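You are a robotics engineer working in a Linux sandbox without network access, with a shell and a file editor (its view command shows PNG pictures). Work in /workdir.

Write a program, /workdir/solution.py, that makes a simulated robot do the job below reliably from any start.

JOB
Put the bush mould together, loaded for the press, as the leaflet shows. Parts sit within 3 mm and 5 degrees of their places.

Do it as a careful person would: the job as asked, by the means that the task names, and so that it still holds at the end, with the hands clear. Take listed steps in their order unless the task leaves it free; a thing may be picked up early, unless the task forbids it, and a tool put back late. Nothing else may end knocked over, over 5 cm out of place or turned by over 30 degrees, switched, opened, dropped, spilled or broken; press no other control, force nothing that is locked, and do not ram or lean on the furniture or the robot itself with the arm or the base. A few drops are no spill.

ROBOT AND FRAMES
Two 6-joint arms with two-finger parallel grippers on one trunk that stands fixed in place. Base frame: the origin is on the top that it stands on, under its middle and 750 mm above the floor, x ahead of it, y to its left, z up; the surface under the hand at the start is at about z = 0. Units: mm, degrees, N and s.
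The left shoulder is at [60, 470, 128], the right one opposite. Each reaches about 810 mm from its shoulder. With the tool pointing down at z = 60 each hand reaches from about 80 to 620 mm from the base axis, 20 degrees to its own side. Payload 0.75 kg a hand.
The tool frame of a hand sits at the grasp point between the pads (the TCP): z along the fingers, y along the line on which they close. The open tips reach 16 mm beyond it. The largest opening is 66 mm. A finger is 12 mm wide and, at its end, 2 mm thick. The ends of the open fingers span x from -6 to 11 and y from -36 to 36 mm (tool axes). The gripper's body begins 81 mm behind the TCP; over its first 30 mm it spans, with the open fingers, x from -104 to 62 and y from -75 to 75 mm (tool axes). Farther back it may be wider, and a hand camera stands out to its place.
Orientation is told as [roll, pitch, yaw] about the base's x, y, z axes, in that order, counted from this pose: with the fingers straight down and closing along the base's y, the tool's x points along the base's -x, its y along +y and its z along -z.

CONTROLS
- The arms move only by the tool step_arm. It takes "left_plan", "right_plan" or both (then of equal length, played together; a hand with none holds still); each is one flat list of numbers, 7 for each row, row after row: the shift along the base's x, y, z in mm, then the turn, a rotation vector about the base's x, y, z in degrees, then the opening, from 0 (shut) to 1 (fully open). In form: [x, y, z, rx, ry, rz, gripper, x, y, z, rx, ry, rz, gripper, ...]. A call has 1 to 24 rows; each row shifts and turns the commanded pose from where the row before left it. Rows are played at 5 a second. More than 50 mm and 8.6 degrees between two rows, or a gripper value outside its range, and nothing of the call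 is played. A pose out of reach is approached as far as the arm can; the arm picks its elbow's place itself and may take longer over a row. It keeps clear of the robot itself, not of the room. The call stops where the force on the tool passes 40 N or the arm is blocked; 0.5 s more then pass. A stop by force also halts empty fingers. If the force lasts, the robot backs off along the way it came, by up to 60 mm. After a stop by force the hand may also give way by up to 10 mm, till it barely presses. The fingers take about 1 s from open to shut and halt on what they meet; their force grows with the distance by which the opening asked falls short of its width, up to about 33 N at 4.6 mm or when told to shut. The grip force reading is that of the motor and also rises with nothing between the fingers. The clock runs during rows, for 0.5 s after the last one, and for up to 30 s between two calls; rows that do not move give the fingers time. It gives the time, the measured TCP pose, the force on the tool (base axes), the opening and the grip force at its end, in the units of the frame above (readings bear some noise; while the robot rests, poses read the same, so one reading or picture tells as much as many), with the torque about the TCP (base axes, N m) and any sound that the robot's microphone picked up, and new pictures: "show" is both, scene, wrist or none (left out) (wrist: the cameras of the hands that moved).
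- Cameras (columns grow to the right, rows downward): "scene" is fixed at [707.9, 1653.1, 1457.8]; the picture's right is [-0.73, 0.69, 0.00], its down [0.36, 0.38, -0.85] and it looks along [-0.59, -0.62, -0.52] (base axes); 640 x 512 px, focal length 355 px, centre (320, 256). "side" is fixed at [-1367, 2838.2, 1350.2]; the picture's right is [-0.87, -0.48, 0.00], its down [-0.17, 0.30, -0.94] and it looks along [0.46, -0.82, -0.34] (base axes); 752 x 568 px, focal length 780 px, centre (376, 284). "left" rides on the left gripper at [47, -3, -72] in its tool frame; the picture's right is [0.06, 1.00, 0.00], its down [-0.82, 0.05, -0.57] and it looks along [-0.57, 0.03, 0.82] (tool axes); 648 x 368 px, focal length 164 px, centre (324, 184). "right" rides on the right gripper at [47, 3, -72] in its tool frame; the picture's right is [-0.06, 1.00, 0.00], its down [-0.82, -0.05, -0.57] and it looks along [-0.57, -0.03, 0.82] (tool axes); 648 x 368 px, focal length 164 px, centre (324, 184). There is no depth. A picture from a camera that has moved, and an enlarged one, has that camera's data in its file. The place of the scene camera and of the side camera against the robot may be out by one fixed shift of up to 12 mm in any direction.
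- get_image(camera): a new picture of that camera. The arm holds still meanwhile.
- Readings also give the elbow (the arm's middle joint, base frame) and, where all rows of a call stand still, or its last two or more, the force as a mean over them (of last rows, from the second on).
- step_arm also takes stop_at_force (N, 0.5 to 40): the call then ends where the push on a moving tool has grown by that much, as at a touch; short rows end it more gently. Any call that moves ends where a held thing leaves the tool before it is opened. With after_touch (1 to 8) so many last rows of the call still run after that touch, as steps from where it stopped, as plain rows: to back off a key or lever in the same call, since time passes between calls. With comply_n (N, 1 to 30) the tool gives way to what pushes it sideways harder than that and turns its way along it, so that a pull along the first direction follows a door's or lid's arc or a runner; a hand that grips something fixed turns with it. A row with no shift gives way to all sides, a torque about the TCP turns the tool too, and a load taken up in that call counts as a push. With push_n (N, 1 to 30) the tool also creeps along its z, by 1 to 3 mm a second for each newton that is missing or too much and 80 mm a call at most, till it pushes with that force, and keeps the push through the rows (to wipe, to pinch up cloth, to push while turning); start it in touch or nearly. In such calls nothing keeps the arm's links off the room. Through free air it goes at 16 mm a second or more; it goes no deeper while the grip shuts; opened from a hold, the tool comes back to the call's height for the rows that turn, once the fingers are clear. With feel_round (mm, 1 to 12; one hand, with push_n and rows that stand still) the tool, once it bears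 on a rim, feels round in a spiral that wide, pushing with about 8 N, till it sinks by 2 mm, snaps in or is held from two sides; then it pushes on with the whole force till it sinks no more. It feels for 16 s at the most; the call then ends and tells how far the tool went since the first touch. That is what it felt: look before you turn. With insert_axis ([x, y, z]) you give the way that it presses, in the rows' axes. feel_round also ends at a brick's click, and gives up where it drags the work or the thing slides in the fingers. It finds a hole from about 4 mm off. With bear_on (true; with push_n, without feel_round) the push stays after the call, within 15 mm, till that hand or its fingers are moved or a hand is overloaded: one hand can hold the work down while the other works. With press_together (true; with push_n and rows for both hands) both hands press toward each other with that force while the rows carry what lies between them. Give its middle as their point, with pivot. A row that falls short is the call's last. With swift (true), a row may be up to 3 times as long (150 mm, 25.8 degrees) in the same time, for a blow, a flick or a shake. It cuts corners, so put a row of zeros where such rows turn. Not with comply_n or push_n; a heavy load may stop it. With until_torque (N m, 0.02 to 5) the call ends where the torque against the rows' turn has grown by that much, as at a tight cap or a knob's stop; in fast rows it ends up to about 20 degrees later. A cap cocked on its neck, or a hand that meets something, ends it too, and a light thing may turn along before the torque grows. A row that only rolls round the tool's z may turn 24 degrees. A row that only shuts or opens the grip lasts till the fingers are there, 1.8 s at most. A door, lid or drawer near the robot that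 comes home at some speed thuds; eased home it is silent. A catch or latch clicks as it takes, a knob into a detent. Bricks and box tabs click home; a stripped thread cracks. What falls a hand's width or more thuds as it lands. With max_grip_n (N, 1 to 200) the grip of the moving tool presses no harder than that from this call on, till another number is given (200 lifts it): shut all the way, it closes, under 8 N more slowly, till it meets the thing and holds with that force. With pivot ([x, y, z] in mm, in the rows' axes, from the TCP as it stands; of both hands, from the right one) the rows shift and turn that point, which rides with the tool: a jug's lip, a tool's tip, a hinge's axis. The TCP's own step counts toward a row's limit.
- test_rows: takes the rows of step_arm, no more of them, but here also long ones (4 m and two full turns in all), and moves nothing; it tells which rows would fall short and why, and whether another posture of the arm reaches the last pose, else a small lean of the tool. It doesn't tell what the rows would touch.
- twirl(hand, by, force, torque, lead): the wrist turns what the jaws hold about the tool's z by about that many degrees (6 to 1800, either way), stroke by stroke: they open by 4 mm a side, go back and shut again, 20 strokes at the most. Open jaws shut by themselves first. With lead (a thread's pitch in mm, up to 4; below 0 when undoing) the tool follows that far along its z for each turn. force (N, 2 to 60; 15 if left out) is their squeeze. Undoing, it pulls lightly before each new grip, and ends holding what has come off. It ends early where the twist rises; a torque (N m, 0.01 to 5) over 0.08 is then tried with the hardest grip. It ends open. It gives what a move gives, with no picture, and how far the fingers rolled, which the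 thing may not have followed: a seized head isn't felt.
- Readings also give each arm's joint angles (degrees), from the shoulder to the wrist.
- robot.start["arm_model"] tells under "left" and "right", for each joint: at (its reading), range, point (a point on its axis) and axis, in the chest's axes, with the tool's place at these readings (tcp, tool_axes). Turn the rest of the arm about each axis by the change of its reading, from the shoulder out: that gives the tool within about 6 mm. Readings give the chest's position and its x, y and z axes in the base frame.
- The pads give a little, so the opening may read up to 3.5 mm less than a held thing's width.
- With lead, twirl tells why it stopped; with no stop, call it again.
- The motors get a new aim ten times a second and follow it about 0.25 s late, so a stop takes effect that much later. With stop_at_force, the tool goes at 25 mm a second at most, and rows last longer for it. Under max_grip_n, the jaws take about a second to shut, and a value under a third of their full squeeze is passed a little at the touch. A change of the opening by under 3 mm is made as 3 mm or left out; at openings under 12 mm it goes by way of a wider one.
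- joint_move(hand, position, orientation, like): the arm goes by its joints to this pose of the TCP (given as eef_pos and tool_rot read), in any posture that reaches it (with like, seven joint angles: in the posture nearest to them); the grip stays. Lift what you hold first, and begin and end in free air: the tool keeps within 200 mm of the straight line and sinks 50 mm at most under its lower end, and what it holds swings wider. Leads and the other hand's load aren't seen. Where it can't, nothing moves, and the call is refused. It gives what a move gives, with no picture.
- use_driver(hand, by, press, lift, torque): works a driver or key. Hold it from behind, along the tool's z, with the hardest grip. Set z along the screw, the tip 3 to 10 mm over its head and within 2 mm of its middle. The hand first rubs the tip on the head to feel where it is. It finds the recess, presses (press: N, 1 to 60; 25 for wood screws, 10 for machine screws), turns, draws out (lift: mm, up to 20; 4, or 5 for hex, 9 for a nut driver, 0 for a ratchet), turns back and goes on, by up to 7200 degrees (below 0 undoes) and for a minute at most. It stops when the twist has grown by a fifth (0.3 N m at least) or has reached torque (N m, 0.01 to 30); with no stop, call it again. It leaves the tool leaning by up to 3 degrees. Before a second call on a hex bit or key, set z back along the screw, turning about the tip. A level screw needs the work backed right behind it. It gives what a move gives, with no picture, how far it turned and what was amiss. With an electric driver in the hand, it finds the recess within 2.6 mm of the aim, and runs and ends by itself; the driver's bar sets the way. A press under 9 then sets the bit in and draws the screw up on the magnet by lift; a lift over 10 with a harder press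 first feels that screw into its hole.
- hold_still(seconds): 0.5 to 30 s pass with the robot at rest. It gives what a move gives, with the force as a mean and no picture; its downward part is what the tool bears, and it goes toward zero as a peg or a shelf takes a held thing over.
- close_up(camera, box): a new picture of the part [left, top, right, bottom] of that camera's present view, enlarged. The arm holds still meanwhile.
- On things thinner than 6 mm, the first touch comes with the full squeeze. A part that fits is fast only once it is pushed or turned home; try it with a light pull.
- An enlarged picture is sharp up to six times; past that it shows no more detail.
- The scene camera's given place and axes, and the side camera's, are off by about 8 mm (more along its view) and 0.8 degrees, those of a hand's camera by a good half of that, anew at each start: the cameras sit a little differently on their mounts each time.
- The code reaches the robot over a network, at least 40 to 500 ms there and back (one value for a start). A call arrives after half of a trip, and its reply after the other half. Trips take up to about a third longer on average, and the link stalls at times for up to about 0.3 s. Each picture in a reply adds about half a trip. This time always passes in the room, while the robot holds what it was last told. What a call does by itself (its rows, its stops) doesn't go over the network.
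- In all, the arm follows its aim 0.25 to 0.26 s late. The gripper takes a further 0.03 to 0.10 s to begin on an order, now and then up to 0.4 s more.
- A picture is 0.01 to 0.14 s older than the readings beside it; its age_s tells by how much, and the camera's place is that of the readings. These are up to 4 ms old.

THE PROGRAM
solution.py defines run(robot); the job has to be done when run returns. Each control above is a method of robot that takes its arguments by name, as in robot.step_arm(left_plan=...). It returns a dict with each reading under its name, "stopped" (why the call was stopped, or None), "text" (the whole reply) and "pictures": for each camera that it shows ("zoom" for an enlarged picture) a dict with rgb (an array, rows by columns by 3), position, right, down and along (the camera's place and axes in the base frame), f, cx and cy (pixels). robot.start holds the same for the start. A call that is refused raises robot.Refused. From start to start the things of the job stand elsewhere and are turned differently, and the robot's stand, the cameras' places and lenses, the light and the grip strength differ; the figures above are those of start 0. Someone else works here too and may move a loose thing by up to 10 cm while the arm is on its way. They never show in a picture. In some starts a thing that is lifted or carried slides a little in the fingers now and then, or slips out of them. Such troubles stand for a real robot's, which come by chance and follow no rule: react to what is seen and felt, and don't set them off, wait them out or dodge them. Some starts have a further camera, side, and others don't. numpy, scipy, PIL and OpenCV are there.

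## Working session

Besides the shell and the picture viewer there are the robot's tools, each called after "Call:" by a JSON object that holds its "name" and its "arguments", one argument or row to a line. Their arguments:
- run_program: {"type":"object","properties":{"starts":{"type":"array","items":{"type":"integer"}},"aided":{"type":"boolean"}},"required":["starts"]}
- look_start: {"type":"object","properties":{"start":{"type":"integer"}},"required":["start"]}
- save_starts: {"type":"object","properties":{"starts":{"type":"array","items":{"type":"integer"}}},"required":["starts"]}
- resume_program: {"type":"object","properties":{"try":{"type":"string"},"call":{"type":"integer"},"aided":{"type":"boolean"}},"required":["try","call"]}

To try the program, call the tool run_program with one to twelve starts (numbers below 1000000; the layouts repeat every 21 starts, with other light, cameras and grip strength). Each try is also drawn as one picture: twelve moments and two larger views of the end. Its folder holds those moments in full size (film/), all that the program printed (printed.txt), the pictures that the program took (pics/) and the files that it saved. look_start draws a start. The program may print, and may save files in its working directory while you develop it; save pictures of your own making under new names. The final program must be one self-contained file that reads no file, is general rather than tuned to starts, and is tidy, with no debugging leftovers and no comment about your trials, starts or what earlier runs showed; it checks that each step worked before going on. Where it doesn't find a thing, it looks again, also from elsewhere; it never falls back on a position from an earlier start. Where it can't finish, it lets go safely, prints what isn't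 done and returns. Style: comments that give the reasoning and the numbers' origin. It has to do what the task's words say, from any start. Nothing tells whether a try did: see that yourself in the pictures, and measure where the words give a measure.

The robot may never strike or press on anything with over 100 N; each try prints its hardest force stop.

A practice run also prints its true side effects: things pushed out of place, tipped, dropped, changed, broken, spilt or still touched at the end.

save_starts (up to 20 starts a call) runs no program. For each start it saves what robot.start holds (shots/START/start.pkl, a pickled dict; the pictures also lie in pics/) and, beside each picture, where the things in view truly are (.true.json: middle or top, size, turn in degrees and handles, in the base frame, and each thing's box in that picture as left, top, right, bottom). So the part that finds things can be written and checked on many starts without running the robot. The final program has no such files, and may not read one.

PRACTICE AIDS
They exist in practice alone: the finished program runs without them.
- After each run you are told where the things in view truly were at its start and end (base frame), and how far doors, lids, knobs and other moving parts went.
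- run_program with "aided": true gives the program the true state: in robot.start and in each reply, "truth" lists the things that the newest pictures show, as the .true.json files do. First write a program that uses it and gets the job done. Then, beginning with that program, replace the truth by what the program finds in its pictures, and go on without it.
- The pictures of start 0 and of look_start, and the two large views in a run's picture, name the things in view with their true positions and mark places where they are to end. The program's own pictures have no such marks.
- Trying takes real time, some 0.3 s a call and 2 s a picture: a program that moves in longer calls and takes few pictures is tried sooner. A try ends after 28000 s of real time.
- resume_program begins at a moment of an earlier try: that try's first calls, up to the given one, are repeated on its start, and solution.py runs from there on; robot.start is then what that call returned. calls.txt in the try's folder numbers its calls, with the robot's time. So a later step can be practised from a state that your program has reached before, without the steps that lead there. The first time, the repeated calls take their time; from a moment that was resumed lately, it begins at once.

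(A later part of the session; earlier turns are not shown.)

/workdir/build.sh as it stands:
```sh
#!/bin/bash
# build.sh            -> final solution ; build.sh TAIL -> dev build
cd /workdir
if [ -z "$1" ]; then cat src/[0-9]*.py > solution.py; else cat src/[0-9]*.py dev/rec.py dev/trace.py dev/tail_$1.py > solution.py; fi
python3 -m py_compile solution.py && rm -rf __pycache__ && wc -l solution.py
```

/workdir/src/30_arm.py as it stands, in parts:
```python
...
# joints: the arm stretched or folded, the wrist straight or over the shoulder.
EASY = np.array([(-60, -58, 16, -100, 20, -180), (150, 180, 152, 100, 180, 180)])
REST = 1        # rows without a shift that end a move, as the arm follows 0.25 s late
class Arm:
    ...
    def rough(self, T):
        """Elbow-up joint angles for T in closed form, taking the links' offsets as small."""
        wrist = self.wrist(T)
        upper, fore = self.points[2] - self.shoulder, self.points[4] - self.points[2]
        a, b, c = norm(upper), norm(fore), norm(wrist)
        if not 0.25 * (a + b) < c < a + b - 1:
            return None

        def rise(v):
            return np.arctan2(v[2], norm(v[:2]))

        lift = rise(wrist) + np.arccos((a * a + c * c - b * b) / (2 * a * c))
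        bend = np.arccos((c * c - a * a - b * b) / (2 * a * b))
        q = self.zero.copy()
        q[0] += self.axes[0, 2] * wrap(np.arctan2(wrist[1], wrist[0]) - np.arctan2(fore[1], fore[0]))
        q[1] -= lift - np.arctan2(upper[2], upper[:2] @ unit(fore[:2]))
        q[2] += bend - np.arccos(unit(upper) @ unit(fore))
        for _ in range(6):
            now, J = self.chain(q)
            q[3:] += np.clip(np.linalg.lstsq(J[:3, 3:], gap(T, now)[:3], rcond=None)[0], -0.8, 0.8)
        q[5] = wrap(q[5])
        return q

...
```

```bash
cd /workdir && sed -i 's/(150, 180, 152, 100, 180, 180)/(150, 180, 166, 100, 180, 180)/; s/if not 0.25 \* (a + b) < c/if not 0.2 * (a + b) < c/' src/30_arm.py && (cd dev; python3 t7.py 5) && ./build.sh job
```

```text
5 7s [253.  15.] 
1733 solution.py
```

Call:
{"name": "run_program", "arguments": {
  "starts": [0,5],
  "aided": true
}}

```text
start 0: the program ran to its end; ended at 758 s after 415 calls; force stops 0; side effects: none; picture: runs/012_start0/film.png
truly, at the start (base frame, mm): mould base middle [268.0, -50.0, 12.0], turned -80.0 degrees; guide pin middle [410.0, 88.0, 50.0], turned -94.0 degrees; guide pin middle [396.0, -119.0, 50.0], turned -94.0 degrees; core pin middle [470.0, -133.0, 20.0], turned -92.0 degrees; inner tube middle [340.0, 299.0, 12.0], turned -71.0 degrees; outer shell middle [485.0, 271.0, 12.0], turned -179.0 degrees; inner tube middle [297.0, 267.0, 12.0], turned -11.0 degrees; outer shell middle [276.0, 205.0, 12.0], turned 104.0 degrees; core pin middle [139.0, -224.0, 20.0], turned 111.0 degrees; inner tube middle [245.0, 309.0, 12.0], turned 106.0 degrees; outer shell middle [151.0, 333.0, 12.0], turned 77.0 degrees; cavity plate middle [136.0, -80.0, 12.0], turned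 -77.0 degrees; pot plate middle [337.0, -285.0, 10.0], turned -90.0 degrees; rubber charge middle [354.0, 251.0, 6.0], turned 177.0 degrees; rubber charge middle [366.0, 162.0, 6.0], turned -98.0 degrees; plunger plate middle [439.0, -367.0, 11.0], turned 101.0 degrees
truly, at the end (base frame, mm): mould base middle [268.0, -50.0, 12.0], turned -80.0 degrees; guide pin middle [253.0, 35.0, 51.0], turned -114.0 degrees; guide pin middle [283.0, -134.0, 51.0], turned -91.0 degrees; core pin middle [276.0, -96.0, 27.0], turned 140.0 degrees; inner tube middle [260.0, -3.0, 36.0], turned -92.0 degrees; outer shell middle [485.0, 271.0, 12.0], turned -179.0 degrees; core pin middle [260.0, -4.0, 27.0], turned 123.0 degrees; inner tube middle [268.0, -50.0, 36.0], turned -49.0 degrees; outer shell middle [277.0, -95.0, 36.0], turned 95.0 degrees; core pin middle [268.0, -50.0, 27.0], turned 107.0 degrees; inner tube middle [276.0, -96.0, 36.0], turned 70.0 degrees; outer shell middle [151.0, 333.0, 12.0], turned 77.0 degrees; cavity plate middle [269.0, -49.0, 36.0], turned -80.0 degrees; pot plate middle [337.0, -285.0, 10.0], turned -90.0 degrees; rubber charge middle [354.0, 251.0, 6.0], turned 177.0 degrees; rubber charge middle [366.0, 162.0, 6.0], turned -98.0 degrees
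 #33 merits 0.53/301 0.69/252 0.64/85 [ 63.  18.  92.  -4.  67. -38.]
[ 388  732s]     step off 1.19 [-0.1  0.  -0.1] deg [-0.7  1.  -0. ] mm F [0.2 1.4 1.7]
[ 389  734s]     step off 0.72 [-0.1  0.1  0. ] deg [-0.7  0.1  0.2] mm F [-0.2  0.1  2.5]
[ 390  735s]     step off 0.80 [-0.1  0.1  0. ] deg [ 0.4 -0.6 -0.5] mm F [0.9 1.7 2.4]
[ 391  736s]     step off 0.84 [-0.1  0.1 -0. ] deg [ 0.4 -0.7 -0.8] mm F [0.3 0.4 2.9]
[ 392  738s]     step off 1.01 [0.4 0.7 0. ] deg [-0.6  0.2 -0.9] mm F [-1.1  0.   1.9]
[ 393  741s]     step off 1.54 [0.7 0.3 0.1] deg [0.5 1.1 2. ] mm F [-0.3 -0.4  7.9]
[ 397  760s]   lower: False [ 1.3 -0.3 -0.2] deg [0.7 2.9 4.8] mm F [-2.2 -4.1  3.9]
The outer shell stopped at the mouth of its place.
[ 400  769s]   in hand [ 0.3 -2.   0. ] deg [ 0.7 -0.  -2.1] mm
[ 400  769s]   aim: base [0.3 0.  0. ] deg [ 0.8  1.9 -0.4] mm #34 merits 0.52/302 0.53/231 0.66/78 [ 63.  19.  92.  -5.  68. -38.]
[ 402  772s]     step off 0.30 [ 0.  -0.3 -0.2] deg [-0.4  0.  -0.3] mm F [-0.2 -0.1  1. ]
[ 403  774s]     step off 0.05 [-0.2 -0.3  0. ] deg [-0.2  0.1  0.1] mm F [0.2 0.6 1.8]
[ 404  777s]     step off 0.59 [-0.2 -0.4  0.1] deg [0.3 0.4 2. ] mm F [-0.1 -0.5 10.8]
[ 408  798s]   lower: True [-0.2 -0.5  0.3] deg [ 0.3 -0.4 -4.8] mm F [-1.5 -2.1  9.7]
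[ 409  803s]   lower: True [-0.2 -0.5  0.2] deg [ 0.4 -0.5  1.2] mm F [-1.4 -1.2 11.3]
[ 412  815s]   ! verify the outer shell sits 6.2 mm and 3.2 degrees off its place #35 merits 0.58/795 0.48/253
Trying again: the outer shell sits 6.2 mm and 3.2 degrees off its place.
[ 412  822s]   ! plan neither arm can bring a outer shell to its place 
Trying again: neither arm can bring a outer shell to its place.
[ 412  829s]   ! plan neither arm can bring a outer shell to its place 
Trying again: neither arm can bring a outer shell to its place.
[ 412  835s]   ! plan neither arm can bring a outer shell to its place 
Trying again: neither arm can bring a outer shell to its place.
[ 412  842s]   ! plan neither arm can bring a outer shell to its place 
Trying again: neither arm can bring a outer shell to its place.
[ 412  849s]   ! plan neither arm can bring a outer shell to its place 
Trying again: neither arm can bring a outer shell to its place.
[ 412  855s]   ! plan neither arm can bring a outer shell to its place 
Stopping, as neither arm can bring a outer shell to its place. Not in the mould: outer shell, outer shell, outer shell, pot plate, rubber charge, rubber charge, plunger plate.
[ 415  876s] end

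start 5: the program ran to its end; ended at 727 s after 368 calls; force stops 0; side effects: none; picture: runs/012_start5/film.png
truly, at the start (base frame, mm): mould base middle [253.0, 15.0, 12.0], turned -80.0 degrees; guide pin middle [401.0, 129.0, 50.0], turned -98.0 degrees; guide pin middle [374.0, -78.0, 50.0], turned -98.0 degrees; core pin middle [138.0, 38.0, 20.0], turned -85.0 degrees; inner tube middle [247.0, 179.0, 12.0], turned -112.0 degrees; outer shell middle [92.0, 253.0, 12.0], turned -21.0 degrees; core pin middle [316.0, 209.0, 20.0], turned 167.0 degrees; inner tube middle [294.0, 354.0, 12.0], turned 122.0 degrees; outer shell middle [402.0, 247.0, 12.0], turned -98.0 degrees; core pin middle [513.0, -276.0, 20.0], turned -139.0 degrees; inner tube middle [272.0, 223.0, 12.0], turned -98.0 degrees; outer shell middle [259.0, 285.0, 12.0], turned 79.0 degrees; cavity plate middle [98.0, -190.0, 12.0], turned -107.0 degrees; pot plate middle [239.0, -270.0, 10.0], turned -70.0 degrees; rubber charge middle [37.0, 320.0, 6.0], turned 173.0 degrees; rubber charge middle [90.0, 163.0, 6.0], turned 103.0 degrees
truly, at the end (base frame, mm): mould base middle [253.0, 15.0, 12.0], turned -80.0 degrees; guide pin middle [239.0, 100.0, 51.0], turned -118.0 degrees; guide pin middle [268.0, -70.0, 51.0], turned -74.0 degrees; core pin middle [261.0, -31.0, 27.0], turned -66.0 degrees; inner tube middle [246.0, 61.0, 36.0], turned 142.0 degrees; outer shell middle [261.0, -31.0, 36.0], turned -35.0 degrees; core pin middle [245.0, 61.0, 27.0], turned 104.0 degrees; inner tube middle [261.0, -31.0, 36.0], turned 56.0 degrees; outer shell middle [402.0, 247.0, 12.0], turned -98.0 degrees; core pin middle [253.0, 15.0, 27.0], turned -70.0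 degrees; inner tube middle [253.0, 15.0, 36.0], turned -138.0 degrees; outer shell middle [259.0, 285.0, 12.0], turned 79.0 degrees; cavity plate middle [253.0, 14.0, 36.0], turned -81.0 degrees; pot plate middle [239.0, -270.0, 10.0], turned -70.0 degrees; rubber charge middle [37.0, 320.0, 6.0], turned 173.0 degrees; rubber charge middle [90.0, 163.0, 6.0], turned 103.0 degrees
 off 1.53 [0.1 0.2 0.3] deg [-1.1  0.9 -0.5] mm F [1.5 0.1 2.4]
[ 345  686s]     step off 0.88 [-0.3 -0.1 -0. ] deg [-0.3 -0.8 -0.4] mm F [-0.3 -1.   3.4]
[ 347  688s]     step off 0.43 [ 0.2 -0.   0. ] deg [-0.1 -0.5  0.9] mm F [0.6 0.6 2.9]
[ 348  690s]   picked: opening 34.6 off [ 0.1 -0.   0. ] deg [ 0.7 -0.   0.7] mm
[ 351  701s]   in hand [ 0.2 -0.1  0. ] deg [-0.3  0.1  0.1] mm
[ 351  701s]   aim: base [-0.1 -0.2 -0.1] deg [ 0.4 -0.4 -1.4] mm #29 merits 0.48/288 0.72/328 0.69/112 [ 66.  41.  52.   5.  88. -18.]
[ 353  706s]     step off 1.71 [ 0.3  0.3 -0. ] deg [0.1 1.5 0.6] mm F [-0.3  0.2  0. ]
[ 354  707s]     step off 1.74 [-0.4 -0.2 -0.1] deg [ 0.8 -1.3  2.2] mm F [ 0.3 -1.3  1.9]
[ 355  709s]     step off 1.10 [-0.3 -0.1  0.3] deg [ 0.1 -0.9  1. ] mm F [ 1.  -2.3  1.6]
[ 356  710s]     step off 0.59 [ 0.1 -0.1  0.1] deg [-0.1  0.5 -1.7] mm F [0.4 2.4 0.2]
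[ 357  712s]     step off 0.43 [ 0.1 -0.1 -0.1] deg [-0.   0.4 -1.9] mm F [-1.1  1.6  1.3]
[ 358  716s]     step off 0.49 [-0.1 -0.2 -0.1] deg [-0.2 -0.4  2. ] mm F [0.9 0.3 2.8]
[ 362  735s]   lower: True [-0.2 -0.3 -0.1] deg [-0.  -1.1 -5.5] mm F [-0.7  1.5  0. ]
[ 363  739s]   lower: True [-0.2 -0.3 -0.1] deg [ 0.1 -1.3  1. ] mm F [-0.1  0.2  1.9]
[ 366  745s]   ! verify the outer shell sits 4.5 mm and 0.8 degrees off its place #30 merits 0.68/796 0.50/250
Trying again: the outer shell sits 4.5 mm and 0.8 degrees off its place.
[ 366  755s]   ! plan neither arm can bring a outer shell to its place 
Trying again: neither arm can bring a outer shell to its place.
[ 366  765s]   ! plan neither arm can bring a outer shell to its place 
Trying again: neither arm can bring a outer shell to its place.
[ 366  774s]   ! plan neither arm can bring a outer shell to its place 
Trying again: neither arm can bring a outer shell to its place.
[ 366  784s]   ! plan neither arm can bring a outer shell to its place 
Trying again: neither arm can bring a outer shell to its place.
[ 366  792s]   ! plan neither arm can bring a outer shell to its place 
Trying again: neither arm can bring a outer shell to its place.
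[ 366  804s]   ! plan neither arm can bring a outer shell to its place 
Trying again: neither arm can bring a outer shell to its place.
[ 366  812s]   ! plan neither arm can bring a outer shell to its place 
Stopping, as neither arm can bring a outer shell to its place. Not in the mould: outer shell, outer shell, outer shell, pot plate, rubber charge, rubber charge, plunger plate.
[ 368  834s] end
```

```bash
cd /workdir; cut -c1-170 runs/012_start0/printed.txt | grep -v "Trying again: neither" | head -230
```

```text
[  41   82s] calibrated [264.7 -49.8] -80.6 [[1.1, 0.3, -0.3, -1.6, -1.0, 0.8, 0.1, 0.2, -0.6, 3.5, -1.9, 1.4, -0.0, 0.1, -0.1, -1.3, 1.8, 0.6], [-1.6, 0.1, -0.5, 3.8, 3.
[  66  125s] stock: missing [] [264.8 -50.1] [('pin block', [400, -17, 11]), ('leaflet', [504, -40, 2]), ('leaflet', [502, 678, 0]), ('cavity plate', [132, -79, 13]), ('p
[  66  126s] PLAN guide pin 86.0 right from [ 392. -120.] ease 21.2/21.2 lean 0 
[  69  142s]   look [-0.1  0.2 -0. ] deg [ 0.2 -0.  -0.7] mm #0 merits 0.70/103
[  71  144s]     step off 0.47 [-0.1  0.2  0. ] deg [ 0.5  0.  -0.4] mm F [0.9 0.6 2.6]
[  72  145s]     step off 0.44 [-0.1  0.3  0. ] deg [ 0.2 -0.4 -0.3] mm F [1.1 1.7 2.8]
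[  74  147s]     step off 1.53 [ 0.2 -0.1 -0.2] deg [-1.3 -0.9  1.6] mm F [1.3 1.6 2.3]
[  75  148s]     step off 1.30 [-0.  -0.4  0.4] deg [-1.4 -0.3 -1.5] mm F [-1.8 -4.6 -0.2]
[  76  149s]   picked: opening 15.0 off [-0.4  0.3  0.5] deg [-1.   0.2 -1.6] mm
[  78  154s]   in hand [ 0.5  0.1 -0. ] deg [-0.3 -0.4  0.3] mm
[  78  154s]   aim: base [-0.1 -0.4 -0.1] deg [ 0.4  1.1 -0.9] mm #1 merits 0.66/104 0.61/140 0.61/140 [59. 11. 97. -5. 69.  4.]
[  80  157s]     step off 1.17 [0.2 0.  0.4] deg [-1.   0.2  0.1] mm F [0.7 0.5 1.4]
[  81  158s]     step off 1.10 [-0.2  0.2  0.2] deg [-0.7 -0.  -0.6] mm F [-0.4 -1.   0.5]
[  82  159s]     step off 0.80 [-0.3  0.1 -0. ] deg [ 0.2 -0.3 -1.8] mm F [-1.8 -2.8  0.5]
[  83  160s]     step off 0.94 [-0.4  0.2 -0.2] deg [ 0.1 -0.3 -2.5] mm F [-1.6 -2.6 -0.5]
[  84  161s]     step off 1.64 [-0.2 -0.3 -0.1] deg [ 1.2  0.8 -2.5] mm F [-0.2 -0.6  1.9]
[  85  163s]     step off 0.91 [-0.  -0.2  0.1] deg [ 0.2  0.8 -0.1] mm F [1.8 1.  0.9]
[  88  166s]   lower: True [ 0.2 -0.4  0.3] deg [0.2 0.3 0.4] mm F [-0.9 -1.2 -1.6]
[  91  171s]   lower: True [ 0.4 -0.6  0.1] deg [0.2 0.4 0.8] mm F [0.3 1.3 2. ]
[  94  174s]   OK guide pin [-0.8 -0.3  0. ] deg [ 0.4 -0.1  1.4] mm base [ 0.3 -0.1  0. ] deg [-0.   0.1  0.1] mm #2 merits 0.66/170 0.69/103
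[  94  175s] PLAN guide pin -86.0 left from [409.  87.] ease 20.9/21.3 lean 0 
[  97  181s]   look [ 0.1  0.1 -0.1] deg [ 0.2 -0.7 -1. ] mm #3 merits 0.67/103
[  99  183s]     step off 0.16 [ 0.3 -0.4  0. ] deg [-0.2 -0.1  0.5] mm F [ 0.8 -1.6  2. ]
[ 100  184s]     step off 1.49 [ 0.5 -0.2  0. ] deg [-1.1  0.9 -2.7] mm F [ 1.  -1.2  2.2]
[ 102  185s]     step off 3.84 [-0.3  0.7  0.5] deg [3.6 1.8 2.4] mm F [0.5 0.1 2.2]
[ 103  186s]     step off 0.66 [-0.7  1.4 -0.1] deg [ 0.9  0.6 -1.2] mm F [-0.2  0.5  1.7]
[ 104  188s]   picked: opening 15.0 off [-1.8 -0.4 -0. ] deg [ 0.2  1.  -1.7] mm
[ 106  194s]   in hand [0.9 0.1 0. ] deg [-0.4 -0.5 -0.6] mm
[ 106  194s]   aim: base [ 0.1 -0.  -0.1] deg [ 0.4 -0.4 -0.2] mm #4 merits 0.67/105 0.69/137 0.69/137 [64. 26. 74.  3. 81. -1.]
[ 108  198s]     step off 0.54 [0.  0.1 0.1] deg [ 0.   0.5 -0.4] mm F [ 0.2 -0.1  1.8]
[ 109  199s]     step off 0.61 [-0.1 -0.  -0. ] deg [-0.6  0.3  0.6] mm F [-0.8 -0.9  1.8]
[ 110  200s]     step off 0.74 [ 0.  0. -0.] deg [-0.6  0.3 -0.5] mm F [-0.5  1.7 -0.1]
[ 111  202s]     step off 1.06 [ 0.2 -0.2 -0. ] deg [ 0.2  0.8 -0.6] mm F [-1.   1.9  0.5]
[ 112  203s]     step off 0.85 [ 0.1 -0.3  0.1] deg [ 0.1  0.5 -0.8] mm F [0.4 0.  0.7]
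[ 113  204s]     step off 1.41 [-0.1 -0.3 -0.1] deg [ 0.3 -1.   1.6] mm F [-1.4  2.7  2.3]
[ 114  205s]   lower: True [ 0.1 -0.1 -0.1] deg [ 0.4 -1.9  0.1] mm F [1.5 0.6 1.2]
[ 118  211s]   lower: False [-0.5 -0.3  0.2] deg [ 1.7 -2.3  3. ] mm F [-1.3  3.9  4.4]
[ 121  216s]   OK guide pin [-0.1  0.2 -0. ] deg [-0.1  0.   0.2] mm base [-0.  -0.1 -0.1] deg [-0.2  0.1 -0.1] mm #5 merits 0.75/185 0.66/101
[ 121  217s] PLAN core pin 47.0 right from [ 466. -135.] ease 20.4/20.5 lean 10 
[ 124  223s]   look [0.1 0.1 0. ] deg [ 0.2  0.1 -0.1] mm #6 merits 0.75/154
[ 126  225s]     step off 1.63 [-0.4 -0.   0.1] deg [-0.  -1.5 -1.3] mm F [1.6 1.9 2.5]
[ 127  226s]     step off 0.58 [-0.1  0.3  0.2] deg [-0.5 -0.1 -1.2] mm F [-1.9 -1.1  2.1]
[ 129  228s]     step off 2.20 [ 0.2 -0.  -0.3] deg [1.8 1.2 3. ] mm F [0.9 0.4 3.3]
[ 130  228s]     step off 1.12 [-0.1  0.3  0.2] deg [-0.9 -0.5 -2.2] mm F [1.  1.  1.8]
[ 131  230s]   picked: opening 10.6 off [ 0.2 -0.2  0.2] deg [-1.7 -0.  -2.7] mm
[ 134  241s]   in hand [ 0.1  0.1 -0. ] deg [ 0.2 -0.2  0.4] mm
[ 134  241s]   aim: base [-0.2 -0.2 -0.1] deg [ 0.  -0.1 -0.2] mm #7 merits 0.61/97 0.75/77 0.74/71 [ 66.  24.  87. -11.  74. 147.]
[ 136  245s]     step off 1.22 [0.4 0.1 0.1] deg [ 0.  -1.5  1.3] mm F [-0.6 -0.5  2.2]
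[ 137  246s]     step off 1.32 [ 0.2  0.5 -0.1] deg [-0.6 -1.1 -1.1] mm F [-2.  -2.4  1.3]
[ 138  248s]     step off 1.14 [ 0.5  0.  -0.1] deg [ 1.1 -0.1 -1.5] mm F [0.7 0.8 0.7]
[ 139  249s]     step off 0.72 [ 0.6  0.3 -0.1] deg [ 0.3  0.3 -1.7] mm F [-0.6  1.8  0.5]
[ 140  250s]     step off 0.25 [0.3 0.4 0.1] deg [ 0.3 -0.5 -1.9] mm F [-0.4 -2.3  0. ]
[ 141  251s]     step off 0.56 [ 0.3  0.2 -0.4] deg [ 0.7 -0.3  1.4] mm F [-0.7 -3.2  1.4]
[ 144  255s]   lower: True [ 0.3  0.2 -0.2] deg [0.2 0.4 0.4] mm F [-1.8 -4.6 -0.2]
[ 147  259s]   lower: True [ 0.1  0.3 -0.1] deg [0.2 0.6 1.1] mm F [-2.4 -5.7  1.7]
[ 150  263s]   OK core pin [ 0.3  1.  -0. ] deg [-0.1  0.1 -0.6] mm base [0.  0.  0.1] deg [-0.3  0.3  0. ] mm #8 merits 0.75/152 0.63/110
[ 150  263s] PLAN core pin 0.0 right from [ 134. -222.] ease 21.2/21.2 lean 0 
[ 153  269s]   look [-0.2 -0.1  0. ] deg [ 0.3  0.6 -0.6] mm #9 merits 0.73/152
[ 155  272s]     step off 0.54 [ 0.1  0.1 -0.2] deg [ 0.5 -0.3  0.4] mm F [0.  0.2 2.4]
[ 156  272s]     step off 0.37 [0.1 0.  0. ] deg [-0.4 -0.1  0.8] mm F [1.  0.3 3.3]
[ 158  275s]   picked: opening 10.6 off [-0.3 -0.4 -0.2] deg [-0.5  0.1  1.1] mm
[ 160  281s]   in hand [ 0.   0.1 -0. ] deg [-0.3 -0.1  0.1] mm
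[ 160  281s]   aim: base [ 0.1  0.  -0.1] deg [ 0.   0.8 -0. ] mm #10 merits 0.52/98 0.74/143 0.71/79 [67. 27. 81. -5. 70. -4.]
[ 162  284s]     step off 1.03 [-0.1 -0.   0.2] deg [-1.1  0.1 -1. ] mm F [0.  1.1 2.4]
[ 163  286s]     step off 0.32 [ 0.2 -0.  -0.1] deg [-0.1 -0.4 -1.2] mm F [-0.2 -1.7  0.5]
[ 164  287s]     step off 0.66 [ 0.3  0.2 -0. ] deg [-0.5  0.1  2.1] mm F [0.3 1.  2. ]
[ 167  290s]   lower: True [ 0.1  0.2 -0.1] deg [0.1 0.2 0. ] mm F [-0.5 -0.5  1.5]
[ 170  294s]   lower: True [ 0.1  0.2 -0.2] deg [ 0.3  0.4 -0.9] mm F [0.6 1.1 4.3]
[ 173  297s]   OK core pin [-1.1 -0.4  0. ] deg [-0.1 -0.3  0. ] mm base [-0.1 -0.   0.1] deg [ 0.1 -0.2 -0.1] mm #11 merits 0.76/164 0.63/112
[ 173  297s] PLAN core pin -47.0 right from [458. -10.] ease 18.7/21.1 lean 10 
[ 175  300s]   look [-0.   0.2  0. ] deg [-0.2  0.1 -1.1] mm #12 merits 0.70/154
[ 177  303s]     step off 1.51 [-0.2  0.2 -0. ] deg [ 0.3 -1.4 -1. ] mm F [1.1 1.3 1.4]
[ 178  303s]     step off 1.50 [-0.2  0.2 -0. ] deg [ 0.5 -1.4  1.8] mm F [-5.3 -6.4  0.9]
[ 180  305s]     step off 1.28 [-0.1  0.1  0.2] deg [ 1.1  0.7 -1.1] mm F [-1.2 -2.2  0.4]
[ 181  307s]   picked: opening 10.6 off [ 0.  -0.3  0.2] deg [ 0.2  0.  -1.2] mm
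[ 184  315s]   in hand [-0.2  0.1  0. ] deg [ 0.2 -0.1 -0.1] mm
[ 184  315s]   aim: base [-0.1  0.1 -0.1] deg [-0.1  0.5 -0.3] mm #13 merits 0.70/107 0.83/128 0.74/76 [ 67.  28.  79.   2.  62. -36.]
[ 186  318s]     step off 0.30 [ 0.1 -0.   0. ] deg [-0.2  0.2 -1. ] mm F [0.5 1.9 1.4]
[ 187  319s]     step off 0.28 [-0.1 -0.1  0. ] deg [-0.2 -0.2  0.2] mm F [ 0.5 -1.1  0.8]
[ 188  321s]     step off 0.06 [ 0.2 -0.3  0.1] deg [-0.3 -0.2  0.4] mm F [0.1 0.8 2.7]
[ 189  322s]   lower: True [ 0.2 -0.4  0.1] deg [-0.4  0.3  1.5] mm F [0.1 1.3 2.6]
[ 190  323s]   lower: True [ 0.2 -0.3 -0. ] deg [-0.1  0.1  0.8] mm F [1.1 0.6 3. ]
[ 193  327s]   OK core pin [-0.3 -0.3  0. ] deg [ 0.  -0.1 -0.1] mm base [-0.1  0.1  0. ] deg [-0.1 -0.   0.1] mm #14 merits 0.82/201 0.66/111
[ 193  328s] PLAN inner tube 47.0 left from [246. 309.] ease 19.2/18.2 lean 10 
[ 196  335s]   look [-0.3 -0.  -0. ] deg [ 0.9 -0.3  0.3] mm #15 merits 0.78/264
[ 198  337s]     step off 0.29 [ 0.1 -0.3 -0.4] deg [-0.4 -0.1 -0.4] mm F [-1.3 -0.1  3.3]
[ 199  338s]     step off 0.14 [-0.1 -0.4  0. ] deg [-0.2  0.1  0.3] mm F [1.3 0.3 2.8]
[ 201  340s]     step off 0.99 [0.  0.3 0.2] deg [ 1.1  0.1 -0.2] mm F [0.2 0.1 3.8]
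[ 202  341s]   picked: opening 17.7 off [-0.6 -0.3  0.2] deg [ 0.1  0.1 -0.8] mm
[ 205  351s]   in hand [ 0.6 -0.1 -0.1] deg [-0.5  0.1  0.3] mm
[ 205  351s]   aim: base [-0.   0.1 -0. ] deg [-0.   0.8 -0.1] mm #16 merits 0.69/214 0.81/174 0.72/64 [ 67.  54.  31.   5.  87. -13.]
[ 207  354s]     step off 1.03 [0.2 0.1 0.2] deg [ 1.   0.2 -1.4] mm F [  7.4 -15.6   0.8]
[ 208  356s]     step off 1.99 [ 0.  -0.2 -0.2] deg [-1.8 -1.  -0.5] mm F [  6.2 -16.   -0.2]
[ 209  357s]     step off 2.09 [ 0.5 -0.3  0.2] deg [-1.4  1.4  2.8] mm F [ 1.6 -4.  -1.4]
[ 210  358s]     step off 0.50 [ 0.2 -0.8  0.3] deg [ 0.1  0.2 -1.2] mm F [  5.8 -15.   -0.2]
[ 211  360s]     step off 0.90 [ 0.1 -0.6 -0.2] deg [-1.1  0.4 -2.5] mm F [  6.3 -16.6   0.8]
[ 212  361s]     step off 1.29 [-0.4 -1.   0.3] deg [-0.5 -1.1  2.9] mm F [  4.7 -11.1   0. ]
[ 215  365s]   lower: True [-0.5 -1.1  0.4] deg [-0.6 -0.5 -3.1] mm F [ 2.5 -6.1  0.7]
[ 216  367s]   lower: True [-0.8 -1.4  0.3] deg [-0.5 -1.   0.6] mm F [ 1.2 -1.7  2. ]
[ 219  370s]   OK inner tube [-0.  -0.1 -0. ] deg [ 0.9 -0.1 -0.8] mm base [ 0.1 -0.   0. ] deg [-0.3  0.2  0.4] mm #17 merits 0.75/267 0.65/245
[ 219  370s] PLAN inner tube 0.0 left from [298. 267.] ease 20.4/19.6 lean 0 
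[ 221  375s]   look [-0.1  0.2 -0.2] deg [ 0.8 -0.9  0.7] mm #18 merits 0.75/263
[ 223  378s]     step off 0.65 [ 0.4 -0.3  0.3] deg [-0.2  0.5  0.4] mm F [ 0.1 -0.3  2.5]
[ 224  378s]     step off 0.85 [ 0.4 -0.4 -0.1] deg [ 0.7 -0.5 -0.4] mm F [-0.1  0.2  3.1]
[ 226  380s]     step off 1.34 [-0.   0.1 -0.3] deg [-0.3 -1.3  0.6] mm F [-0.1 -0.3  2.6]
[ 227  381s]     step off 0.91 [0.  0.1 0. ] deg [ 0.3  0.8 -0.8] mm F [ 1.3 -1.4  2.5]
[ 228  382s]     step off 0.89 [-0.3  0.4 -0.1] deg [-0.8  0.2 -1.1] mm F [-0.1  0.2  2.2]
[ 229  383s]   picked: opening 17.5 off [-0.4 -0.2 -0.1] deg [-0.9  0.  -1.3] mm
[ 232  392s]   in hand [-0.1 -0.  -0. ] deg [-0.2  0.2 -0. ] mm
[ 232  392s]   aim: base [ 0.1 -0.   0. ] deg [-0.1  0.8  0.2] mm #19 merits 0.61/221 0.73/276 0.75/83 [67. 47. 41.  2. 92.  2.]
[ 234  396s]     step off 0.64 [ 0.9  0.3 -0.1] deg [ 0.6  0.1 -5.4] mm F [ 1.4 -3.7  1.2]
[ 235  398s]     step off 0.97 [0.7 0.6 0.1] deg [-0.6 -0.8 -2.5] mm F [-2.4  6.5 -0.4]
[ 236  399s]     step off 0.52 [0.8 0.3 0.1] deg [ 0.6 -0.3 -2.8] mm F [0.5 1.5 0.5]
[ 237  400s]     step off 1.81 [1.2 0.6 0.1] deg [-0.4  1.2 -1.9] mm F [-0.9  3.5 -0.3]
[ 238  402s]     step off 2.31 [0.2 0.3 0.1] deg [ 0.3 -2.4 -2.1] mm F [ 0.1 -1.7  1. ]
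[ 239  403s]     step off 0.62 [ 0.9  0.5 -0.3] deg [-0.1  0.2 -2.1] mm F [-0.9  0.6 -0.8]
[ 240  405s]   lower: True [ 0.9  0.4 -0.3] deg [-0.   0.1  0.4] mm F [ 2.5 -5.7  2.5]
[ 244  414s]   lower: True [ 0.3  0.2 -0.5] deg [ 0.4 -0.6 -0.6] mm F [ 2.3 -4.8  6. ]
[ 247  418s]   OK inner tube [-0.4 -0.1  0. ] deg [ 0.4  0.2 -1. ] mm base [-0.2 -0.1 -0.2] deg [ 0.  -0.3 -0. ] mm #20 merits 0.74/426 0.63/244
[ 247  418s] PLAN inner tube -47.0 left from [341. 298.] ease 20.7/20.1 lean 0 
[ 249  423s]   look [-0.2 -0.2  0.1] deg [ 1.  -0.4 -0.6] mm #21 merits 0.69/263
[ 251  426s]     step off 0.61 [-0.3 -0.1  0.2] deg [-0.5  0.5  1.1] mm F [-1.9  1.2  1. ]
[ 252  427s]     step off 0.15 [-0.3  0.2 -0.2] deg [0.2 0.1 0.1] mm F [0.4 0.2 2.1]
[ 254  428s]     step off 0.75 [ 0.2 -0.1 -0.1] deg [ 0.2 -0.8 -0.6] mm F [1.6 0.6 2.5]
[ 255  430s]   picked: opening 17.5 off [ 0.3 -0.1 -0.1] deg [ 0.7 -0.  -0.7] mm
[ 258  439s]   in hand [0.3 0.1 0. ] deg [-0.2  0.2  0.4] mm
[ 258  439s]   aim: base [0.3 0.  0. ] deg [0.2 0.3 0.2] mm #22 merits 0.58/226 0.73/332 0.68/67 [ 67.  36.  64.   1.  82. -13.]
[ 260  443s]     step off 0.39 [-0.3 -0.3  0.1] deg [0.1 0.4 1.1] mm F [-0.3 -0.3  2.4]
[ 261  444s]     step off 0.50 [-0.3 -0.1 -0.2] deg [-0.4  0.5 -0.7] mm F [ 0.6 -0.5  2.1]
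[ 262  446s]     step off 1.01 [ 0.1 -0.  -0.2] deg [-0.7  0.7 -0.5] mm F [-2.1  4.6  0.7]
[ 263  449s]   lower: True [ 0.2 -0.1 -0.2] deg [-0.6  0.1  0.7] mm F [ 0.7 -0.7  2.6]
[ 264  452s]   lower: True [ 0.2 -0.2 -0.2] deg [-0.4 -0.1  1.4] mm F [ 0.7 -1.8  2.8]
[ 267  456s]   OK inner tube [-1.1 -0.9 -0. ] deg [ 0.5  0.2 -0.5] mm base [-0.2  0.   0. ] deg [-0.1 -0.4 -0.4] mm #23 merits 0.71/468 0.58/257
[ 267  456s] PLAN cavity plate 0.0 right from [132. -79.] ease 21.1/21.1 lean 0 
[ 271  465s]   look [ 0.3 -0.3 -0.2] deg [-0.1  0.9 -2.1] mm #24 merits 0.80/345
[ 273  467s]     step off 0.73 [ 0.1 -0.  -0.1] deg [ 0.1  0.7 -0.4] mm F [0.1 0.4 2.8]
[ 274  468s]     step off 0.79 [-0.  -0.3  0.1] deg [ 0.7 -0.3  0.5] mm F [-0.1  0.5  2.8]
[ 276  470s]     step off 0.71 [-0.2  0.2  0. ] deg [ 0.3 -0.6 -0.4] mm F [0.  0.7 1.8]
[ 277  473s]   picked: opening 55.7 off [ 0.3 -0.1 -0.1] deg [-0.9 -0.  -1. ] mm
[ 279  478s]   in hand [-0.1  0.2  0. ] deg [-0.2 -0.1 -0.6] mm
[ 279  478s]   aim: base [-0.1  0.2 -0. ] deg [-0.3  0.3  0. ] mm #25 merits 0.81/323 0.70/694 [ 75.  15.  87.  -4.  75. -26.]
[ 282  485s]     step off 0.87 [-0.1 -0.   0.1] deg [-0.   0.9  0.2] mm F [ 0.   0.4 -1.9]
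[ 283  486s]     step off 1.10 [-0.2 -0.   0.1] deg [-0.9 -0.4 -3.4] mm F [ 1.   3.2 -4. ]
[ 284  487s]     step off 1.22 [-0.2  0.   0.1] deg [-0.9 -0.5 -3.6] mm F [-1.8 -2.5 -4.3]
[ 285  489s]     step off 0.67 [-0.2 -0.3 -0.2] deg [ 0.2 -0.3 -4. ] mm F [-0.6 -2.2 -4.9]
[ 286  490s]     step off 0.29 [-0.2 -0.2  0.1] deg [ 0.1 -0.   0.1] mm F [-2.8 -6.7 -5.6]
[ 289  496s]   lower: True [ 0.  -0.3  0.2] deg [0.5 1.5 0.7] mm F [-3.5 -7.  -6. ]
[ 293  509s]   lower: True [ 0.2 -0.5 -0.3] deg [ 0.6  1.1 -0.1] mm F [-1.3 -2.8 -3.7]
[ 296  513s]   OK cavity plate [ 0.7  0.2 -0. ] deg [-0.7  0.5 -0.4] mm base [-0.1  0.  -0.3] deg [ 0.1  0.3 -0. ] mm #26 merits 0.75/902 0.87/321
[ 296  515s] PLAN outer shell 47.0 left from [276. 205.] ease 19.3/18.3 lean 10 
[ 300  523s]   look [0.1 0.2 0.2] deg [ 0.5 -0.5  0.8] mm #27 merits 0.69/307
[ 302  525s]     step off 0.43 [ 0.1  0.  -0.3] deg [ 0.4  0.1 -0.4] mm F [0.8 0.4 2.6]
[ 303  526s]     step off 0.57 [-0.1 -0.   0.4] deg [ 0.3  0.5 -0.1] mm F [0.3 0.1 2.2]
[ 305  527s]     step off 0.83 [-0.  -0.1 -0.1] deg [ 0.7 -0.4 -1.1] mm F [ 0.3 -1.3  3. ]
[ 306  529s]   picked: opening 34.5 off [ 0.1  0.  -0.1] deg [ 0.6 -0.  -1.3] mm
[ 309  539s]   in hand [ 0.  0. -0.] deg [0.2 0.2 0.1] mm
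[ 309  539s]   aim: base [-0.1  0.1 -0.1] deg [ 0.4  1.  -0.7] mm #28 merits 0.45/279 0.63/453 0.71/125 [68. 53. 32.  1. 87.  3.]
[ 311  543s]     step off 1.31 [ 0.2 -0.  -0.1] deg [-1.2  0.4 -0.8] mm F [  6.6 -16.9   1. ]
[ 312  545s]     step off 0.71 [ 0.  -0.4  0.2] deg [ 0.5 -0.1  0.1] mm F [  7.1 -16.1   0. ]
[ 313  546s]     step off 1.61 [0.1 0.1 0.3] deg [-1.5  0.3  0.2] mm F [ 1.7 -4.  -3.3]
[ 314  547s]     step off 1.66 [-0.2 -0.7 -0.1] deg [ 1.2 -0.5  4.1] mm F [  4.7 -10.4   0.5]
[ 315  548s]     step off 0.44 [-0.  -0.2 -0.1] deg [-0.5 -0.2 -1.6] mm F [  4.7 -14.5   0.2]
[ 316  550s]     step off 1.35 [-0.4 -0.4  0.2] deg [ 0.4 -1.   3.4] mm F [  4.1 -11.1   0. ]
[ 320  569s]   lower: False [-1.5 -1.   0.5] deg [ 3.6 -8.2  7.3] mm F [ 0.2 -0.5  9.1]
The outer shell stopped at the mouth of its place.
[ 323  578s]   in hand [ 0.2  2.  -0. ] deg [ 0.2 -0.  -0.1] mm
[ 323  579s]   aim: base [-0.   0.1 -0. ] deg [ 0.7  1.2 -0.6] mm #29 merits 0.48/278 0.63/455 0.72/123 [69. 53. 31.  1. 87.  3.]
[ 325  584s]     step off 2.27 [ 0.1 -0.3  0.1] deg [ 1.6  1.3 -1.1] mm F [  5.7 -14.6   0.2]
[ 326  585s]     step off 0.79 [-0.3  0.2 -0.4] deg [-0.6 -0.2 -0.7] mm F [  6.1 -14.7   0.3]
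[ 327  587s]     step off 0.75 [-0.1  0.2  0.1] deg [-0.3  0.7 -0.2] mm F [ 2.5 -5.4 -2.5]
[ 328  588s]     step off 0.70 [-0.2  0.2  0.1] deg [-0.2  0.7  0.6] mm F [ 1.1 -5.1 -2.3]
[ 329  590s]     step off 0.45 [-0.2 -0.1 -0.2] deg [0.3 0.4 1.3] mm F [ 2.7 -6.8 -1.1]
[ 330  591s]     step off 1.32 [-0.7 -0.1  0.1] deg [ 0.6 -0.8  2.3] mm F [  4.2 -12.4  -0.3]
[ 334  614s]   lower: False [-1.2 -0.1 -0. ] deg [-0.4 -2.1  4.2] mm F [-2.   7.4  3. ]
The outer shell stopped at the mouth of its place.
[ 337  626s]   in hand [-0.2 -4.3  0. ] deg [ 0.7  0.1 -1.3] mm
[ 337  626s]   aim: base [-0.1  0.3 -0. ] deg [ 0.4 -0.2 -0.3] mm #30 merits 0.48/276 0.62/462 0.70/124 [69. 49. 39.  0. 81.  4.]
[ 339  632s]     step off 0.83 [-0.2 -0.2  0. ] deg [-0.2 -0.7  4.1] mm F [-0.5  2.3 -3.8]
[ 340  634s]     step off 0.55 [0.4 0.2 0.1] deg [-0.4  0.1 -3.7] mm F [  5.3 -13.3  -0.5]
[ 341  635s]     step off 1.55 [-0.3 -0.   0.1] deg [ 0.  -1.4  2.4] mm F [  4.4 -11.1  -0.6]
[ 342  637s]     step off 1.08 [-0.   0.   0.1] deg [-0.7  0.9  1.2] mm F [-0.8  1.3 -2.9]
[ 343  638s]     step off 0.24 [-0.4 -0.1  0.1] deg [-0.2  0.1  4.3] mm F [-1.6  4.2 -2.7]
[ 343  638s]   ! approach the left hand meets something on its way down 
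Trying again: the left hand meets something on its way down.
[ 345  647s]   in hand [-0.1  0.   0. ] deg [-0.  0.  0.] mm
[ 347  651s]     step off 0.65 [-0.4 -0.1  0. ] deg [ 0.6 -0.1  2. ] mm F [-1.3  4.2  1.6]
[ 348  652s]     step off 0.57 [-0.1 -0.   0. ] deg [ 0.4 -0.4 -2.2] mm F [-0.3  3.4  0.5]
[ 349  653s]     step off 0.98 [-0.2 -0.1  0. ] deg [ 0.5 -0.8  2.1] mm F [0.2 0.3 1.8]
[ 351  656s]   stood #31 merits 0.49/276
[ 376  701s] stock: missing [] [264.9 -50.1] [('pin block', [399, -17, 10]), ('leaflet', [504, -40, 2]), ('pot plate', [331, -286, 10]), ('plunger plate', [433, -371, 10]
[ 376  701s] PLAN outer shell 47.0 right from [ 180. -126.] ease 21.1/21.1 lean 0 
[ 378  714s]   look [0.1 0.1 1.4] deg [-0.   0.4 -1.4] mm #32 merits 0.67/302
[ 380  716s]     step off 0.56 [-0.3 -0.  -0. ] deg [-0.3 -0.4  0.6] mm F [0.3 1.4 1.4]
[ 381  717s]     step off 0.49 [ 0.4 -0.3  0.2] deg [-0.   0.4 -0.3] mm F [0.  0.3 1.9]
[ 383  719s]     step off 0.07 [-0.3  0.1  0.5] deg [-0.1  0.1 -0.1] mm F [-0.1  1.7  2.5]
[ 384  721s]   picked: opening 35.0 off [ 0.1 -0.2  0.4] deg [ 0.4 -0.  -0.3] mm
[ 386  728s]   in hand [0.2 0.1 0. ] deg [-0.1 -0.2  0.3] mm
[ 386  728s]   aim: base [-0.   0.1 -0.2] deg [ 0.5  0.6 -0.3] mm #33 merits 0.53/301 0.69/252 0.64/85 [ 63.  18.  92.  -4.  67. -38.]
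[ 388  732s]     step off 1.19 [-0.1  0.  -0.1] deg [-0.7  1.  -0. ] mm F [0.2 1.4 1.7]
[ 389  734s]     step off 0.72 [-0.1  0.1  0. ] deg [-0.7  0.1  0.2] mm F [-0.2  0.1  2.5]
[ 390  735s]     step off 0.80 [-0.1  0.1  0. ] deg [ 0.4 -0.6 -0.5] mm F [0.9 1.7 2.4]
[ 391  736s]     step off 0.84 [-0.1  0.1 -0. ] deg [ 0.4 -0.7 -0.8] mm F [0.3 0.4 2.9]
[ 392  738s]     step off 1.01 [0.4 0.7 0. ] deg [-0.6  0.2 -0.9] mm F [-1.1  0.   1.9]
[ 393  741s]     step off 1.54 [0.7 0.3 0.1] deg [0.5 1.1 2. ] mm F [-0.3 -0.4  7.9]
[ 397  760s]   lower: False [ 1.3 -0.3 -0.2] deg [0.7 2.9 4.8] mm F [-2.2 -4.1  3.9]
The outer shell stopped at the mouth of its place.
[ 400  769s]   in hand [ 0.3 -2.   0. ] deg [ 0.7 -0.  -2.1] mm
[ 400  769s]   aim: base [0.3 0.  0. ] deg [ 0.8  1.9 -0.4] mm #34 merits 0.52/302 0.53/231 0.66/78 [ 63.  19.  92.  -5.  68. -38.]
[ 402  772s]     step off 0.30 [ 0.  -0.3 -0.2] deg [-0.4  0.  -0.3] mm F [-0.2 -0.1  1. ]
[ 403  774s]     step off 0.05 [-0.2 -0.3  0. ] deg [-0.2  0.1  0.1] mm F [0.2 0.6 1.8]
[ 404  777s]     step off 0.59 [-0.2 -0.4  0.1] deg [0.3 0.4 2. ] mm F [-0.1 -0.5 10.8]
[ 408  798s]   lower: True [-0.2 -0.5  0.3] deg [ 0.3 -0.4 -4.8] mm F [-1.5 -2.1  9.7]
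[ 409  803s]   lower: True [-0.2 -0.5  0.2] deg [ 0.4 -0.5  1.2] mm F [-1.4 -1.2 11.3]
[ 412  815s]   ! verify the outer shell sits 6.2 mm and 3.2 degrees off its place #35 merits 0.58/795 0.48/253
Trying again: the outer shell sits 6.2 mm and 3.2 degrees off its place.
[ 412  822s]   ! plan neither arm can bring a outer shell to its place 
[ 412  829s]   ! plan neither arm can bring a outer shell to its place 
[ 412  835s]   ! plan neither arm can bring a outer shell to its place 
[ 412  842s]   ! plan neither arm can bring a outer shell to its place 
[ 412  849s]   ! plan neither arm can bring a outer shell to its place 
[ 412  855s]   ! plan neither arm can bring a outer shell to its place 
Stopping, as neither arm can bring a outer shell to its place. Not in the mould: outer shell, outer shell, outer shell, pot plate, rubber charge, rubber charge, plunger p
[ 415  876s] end
```

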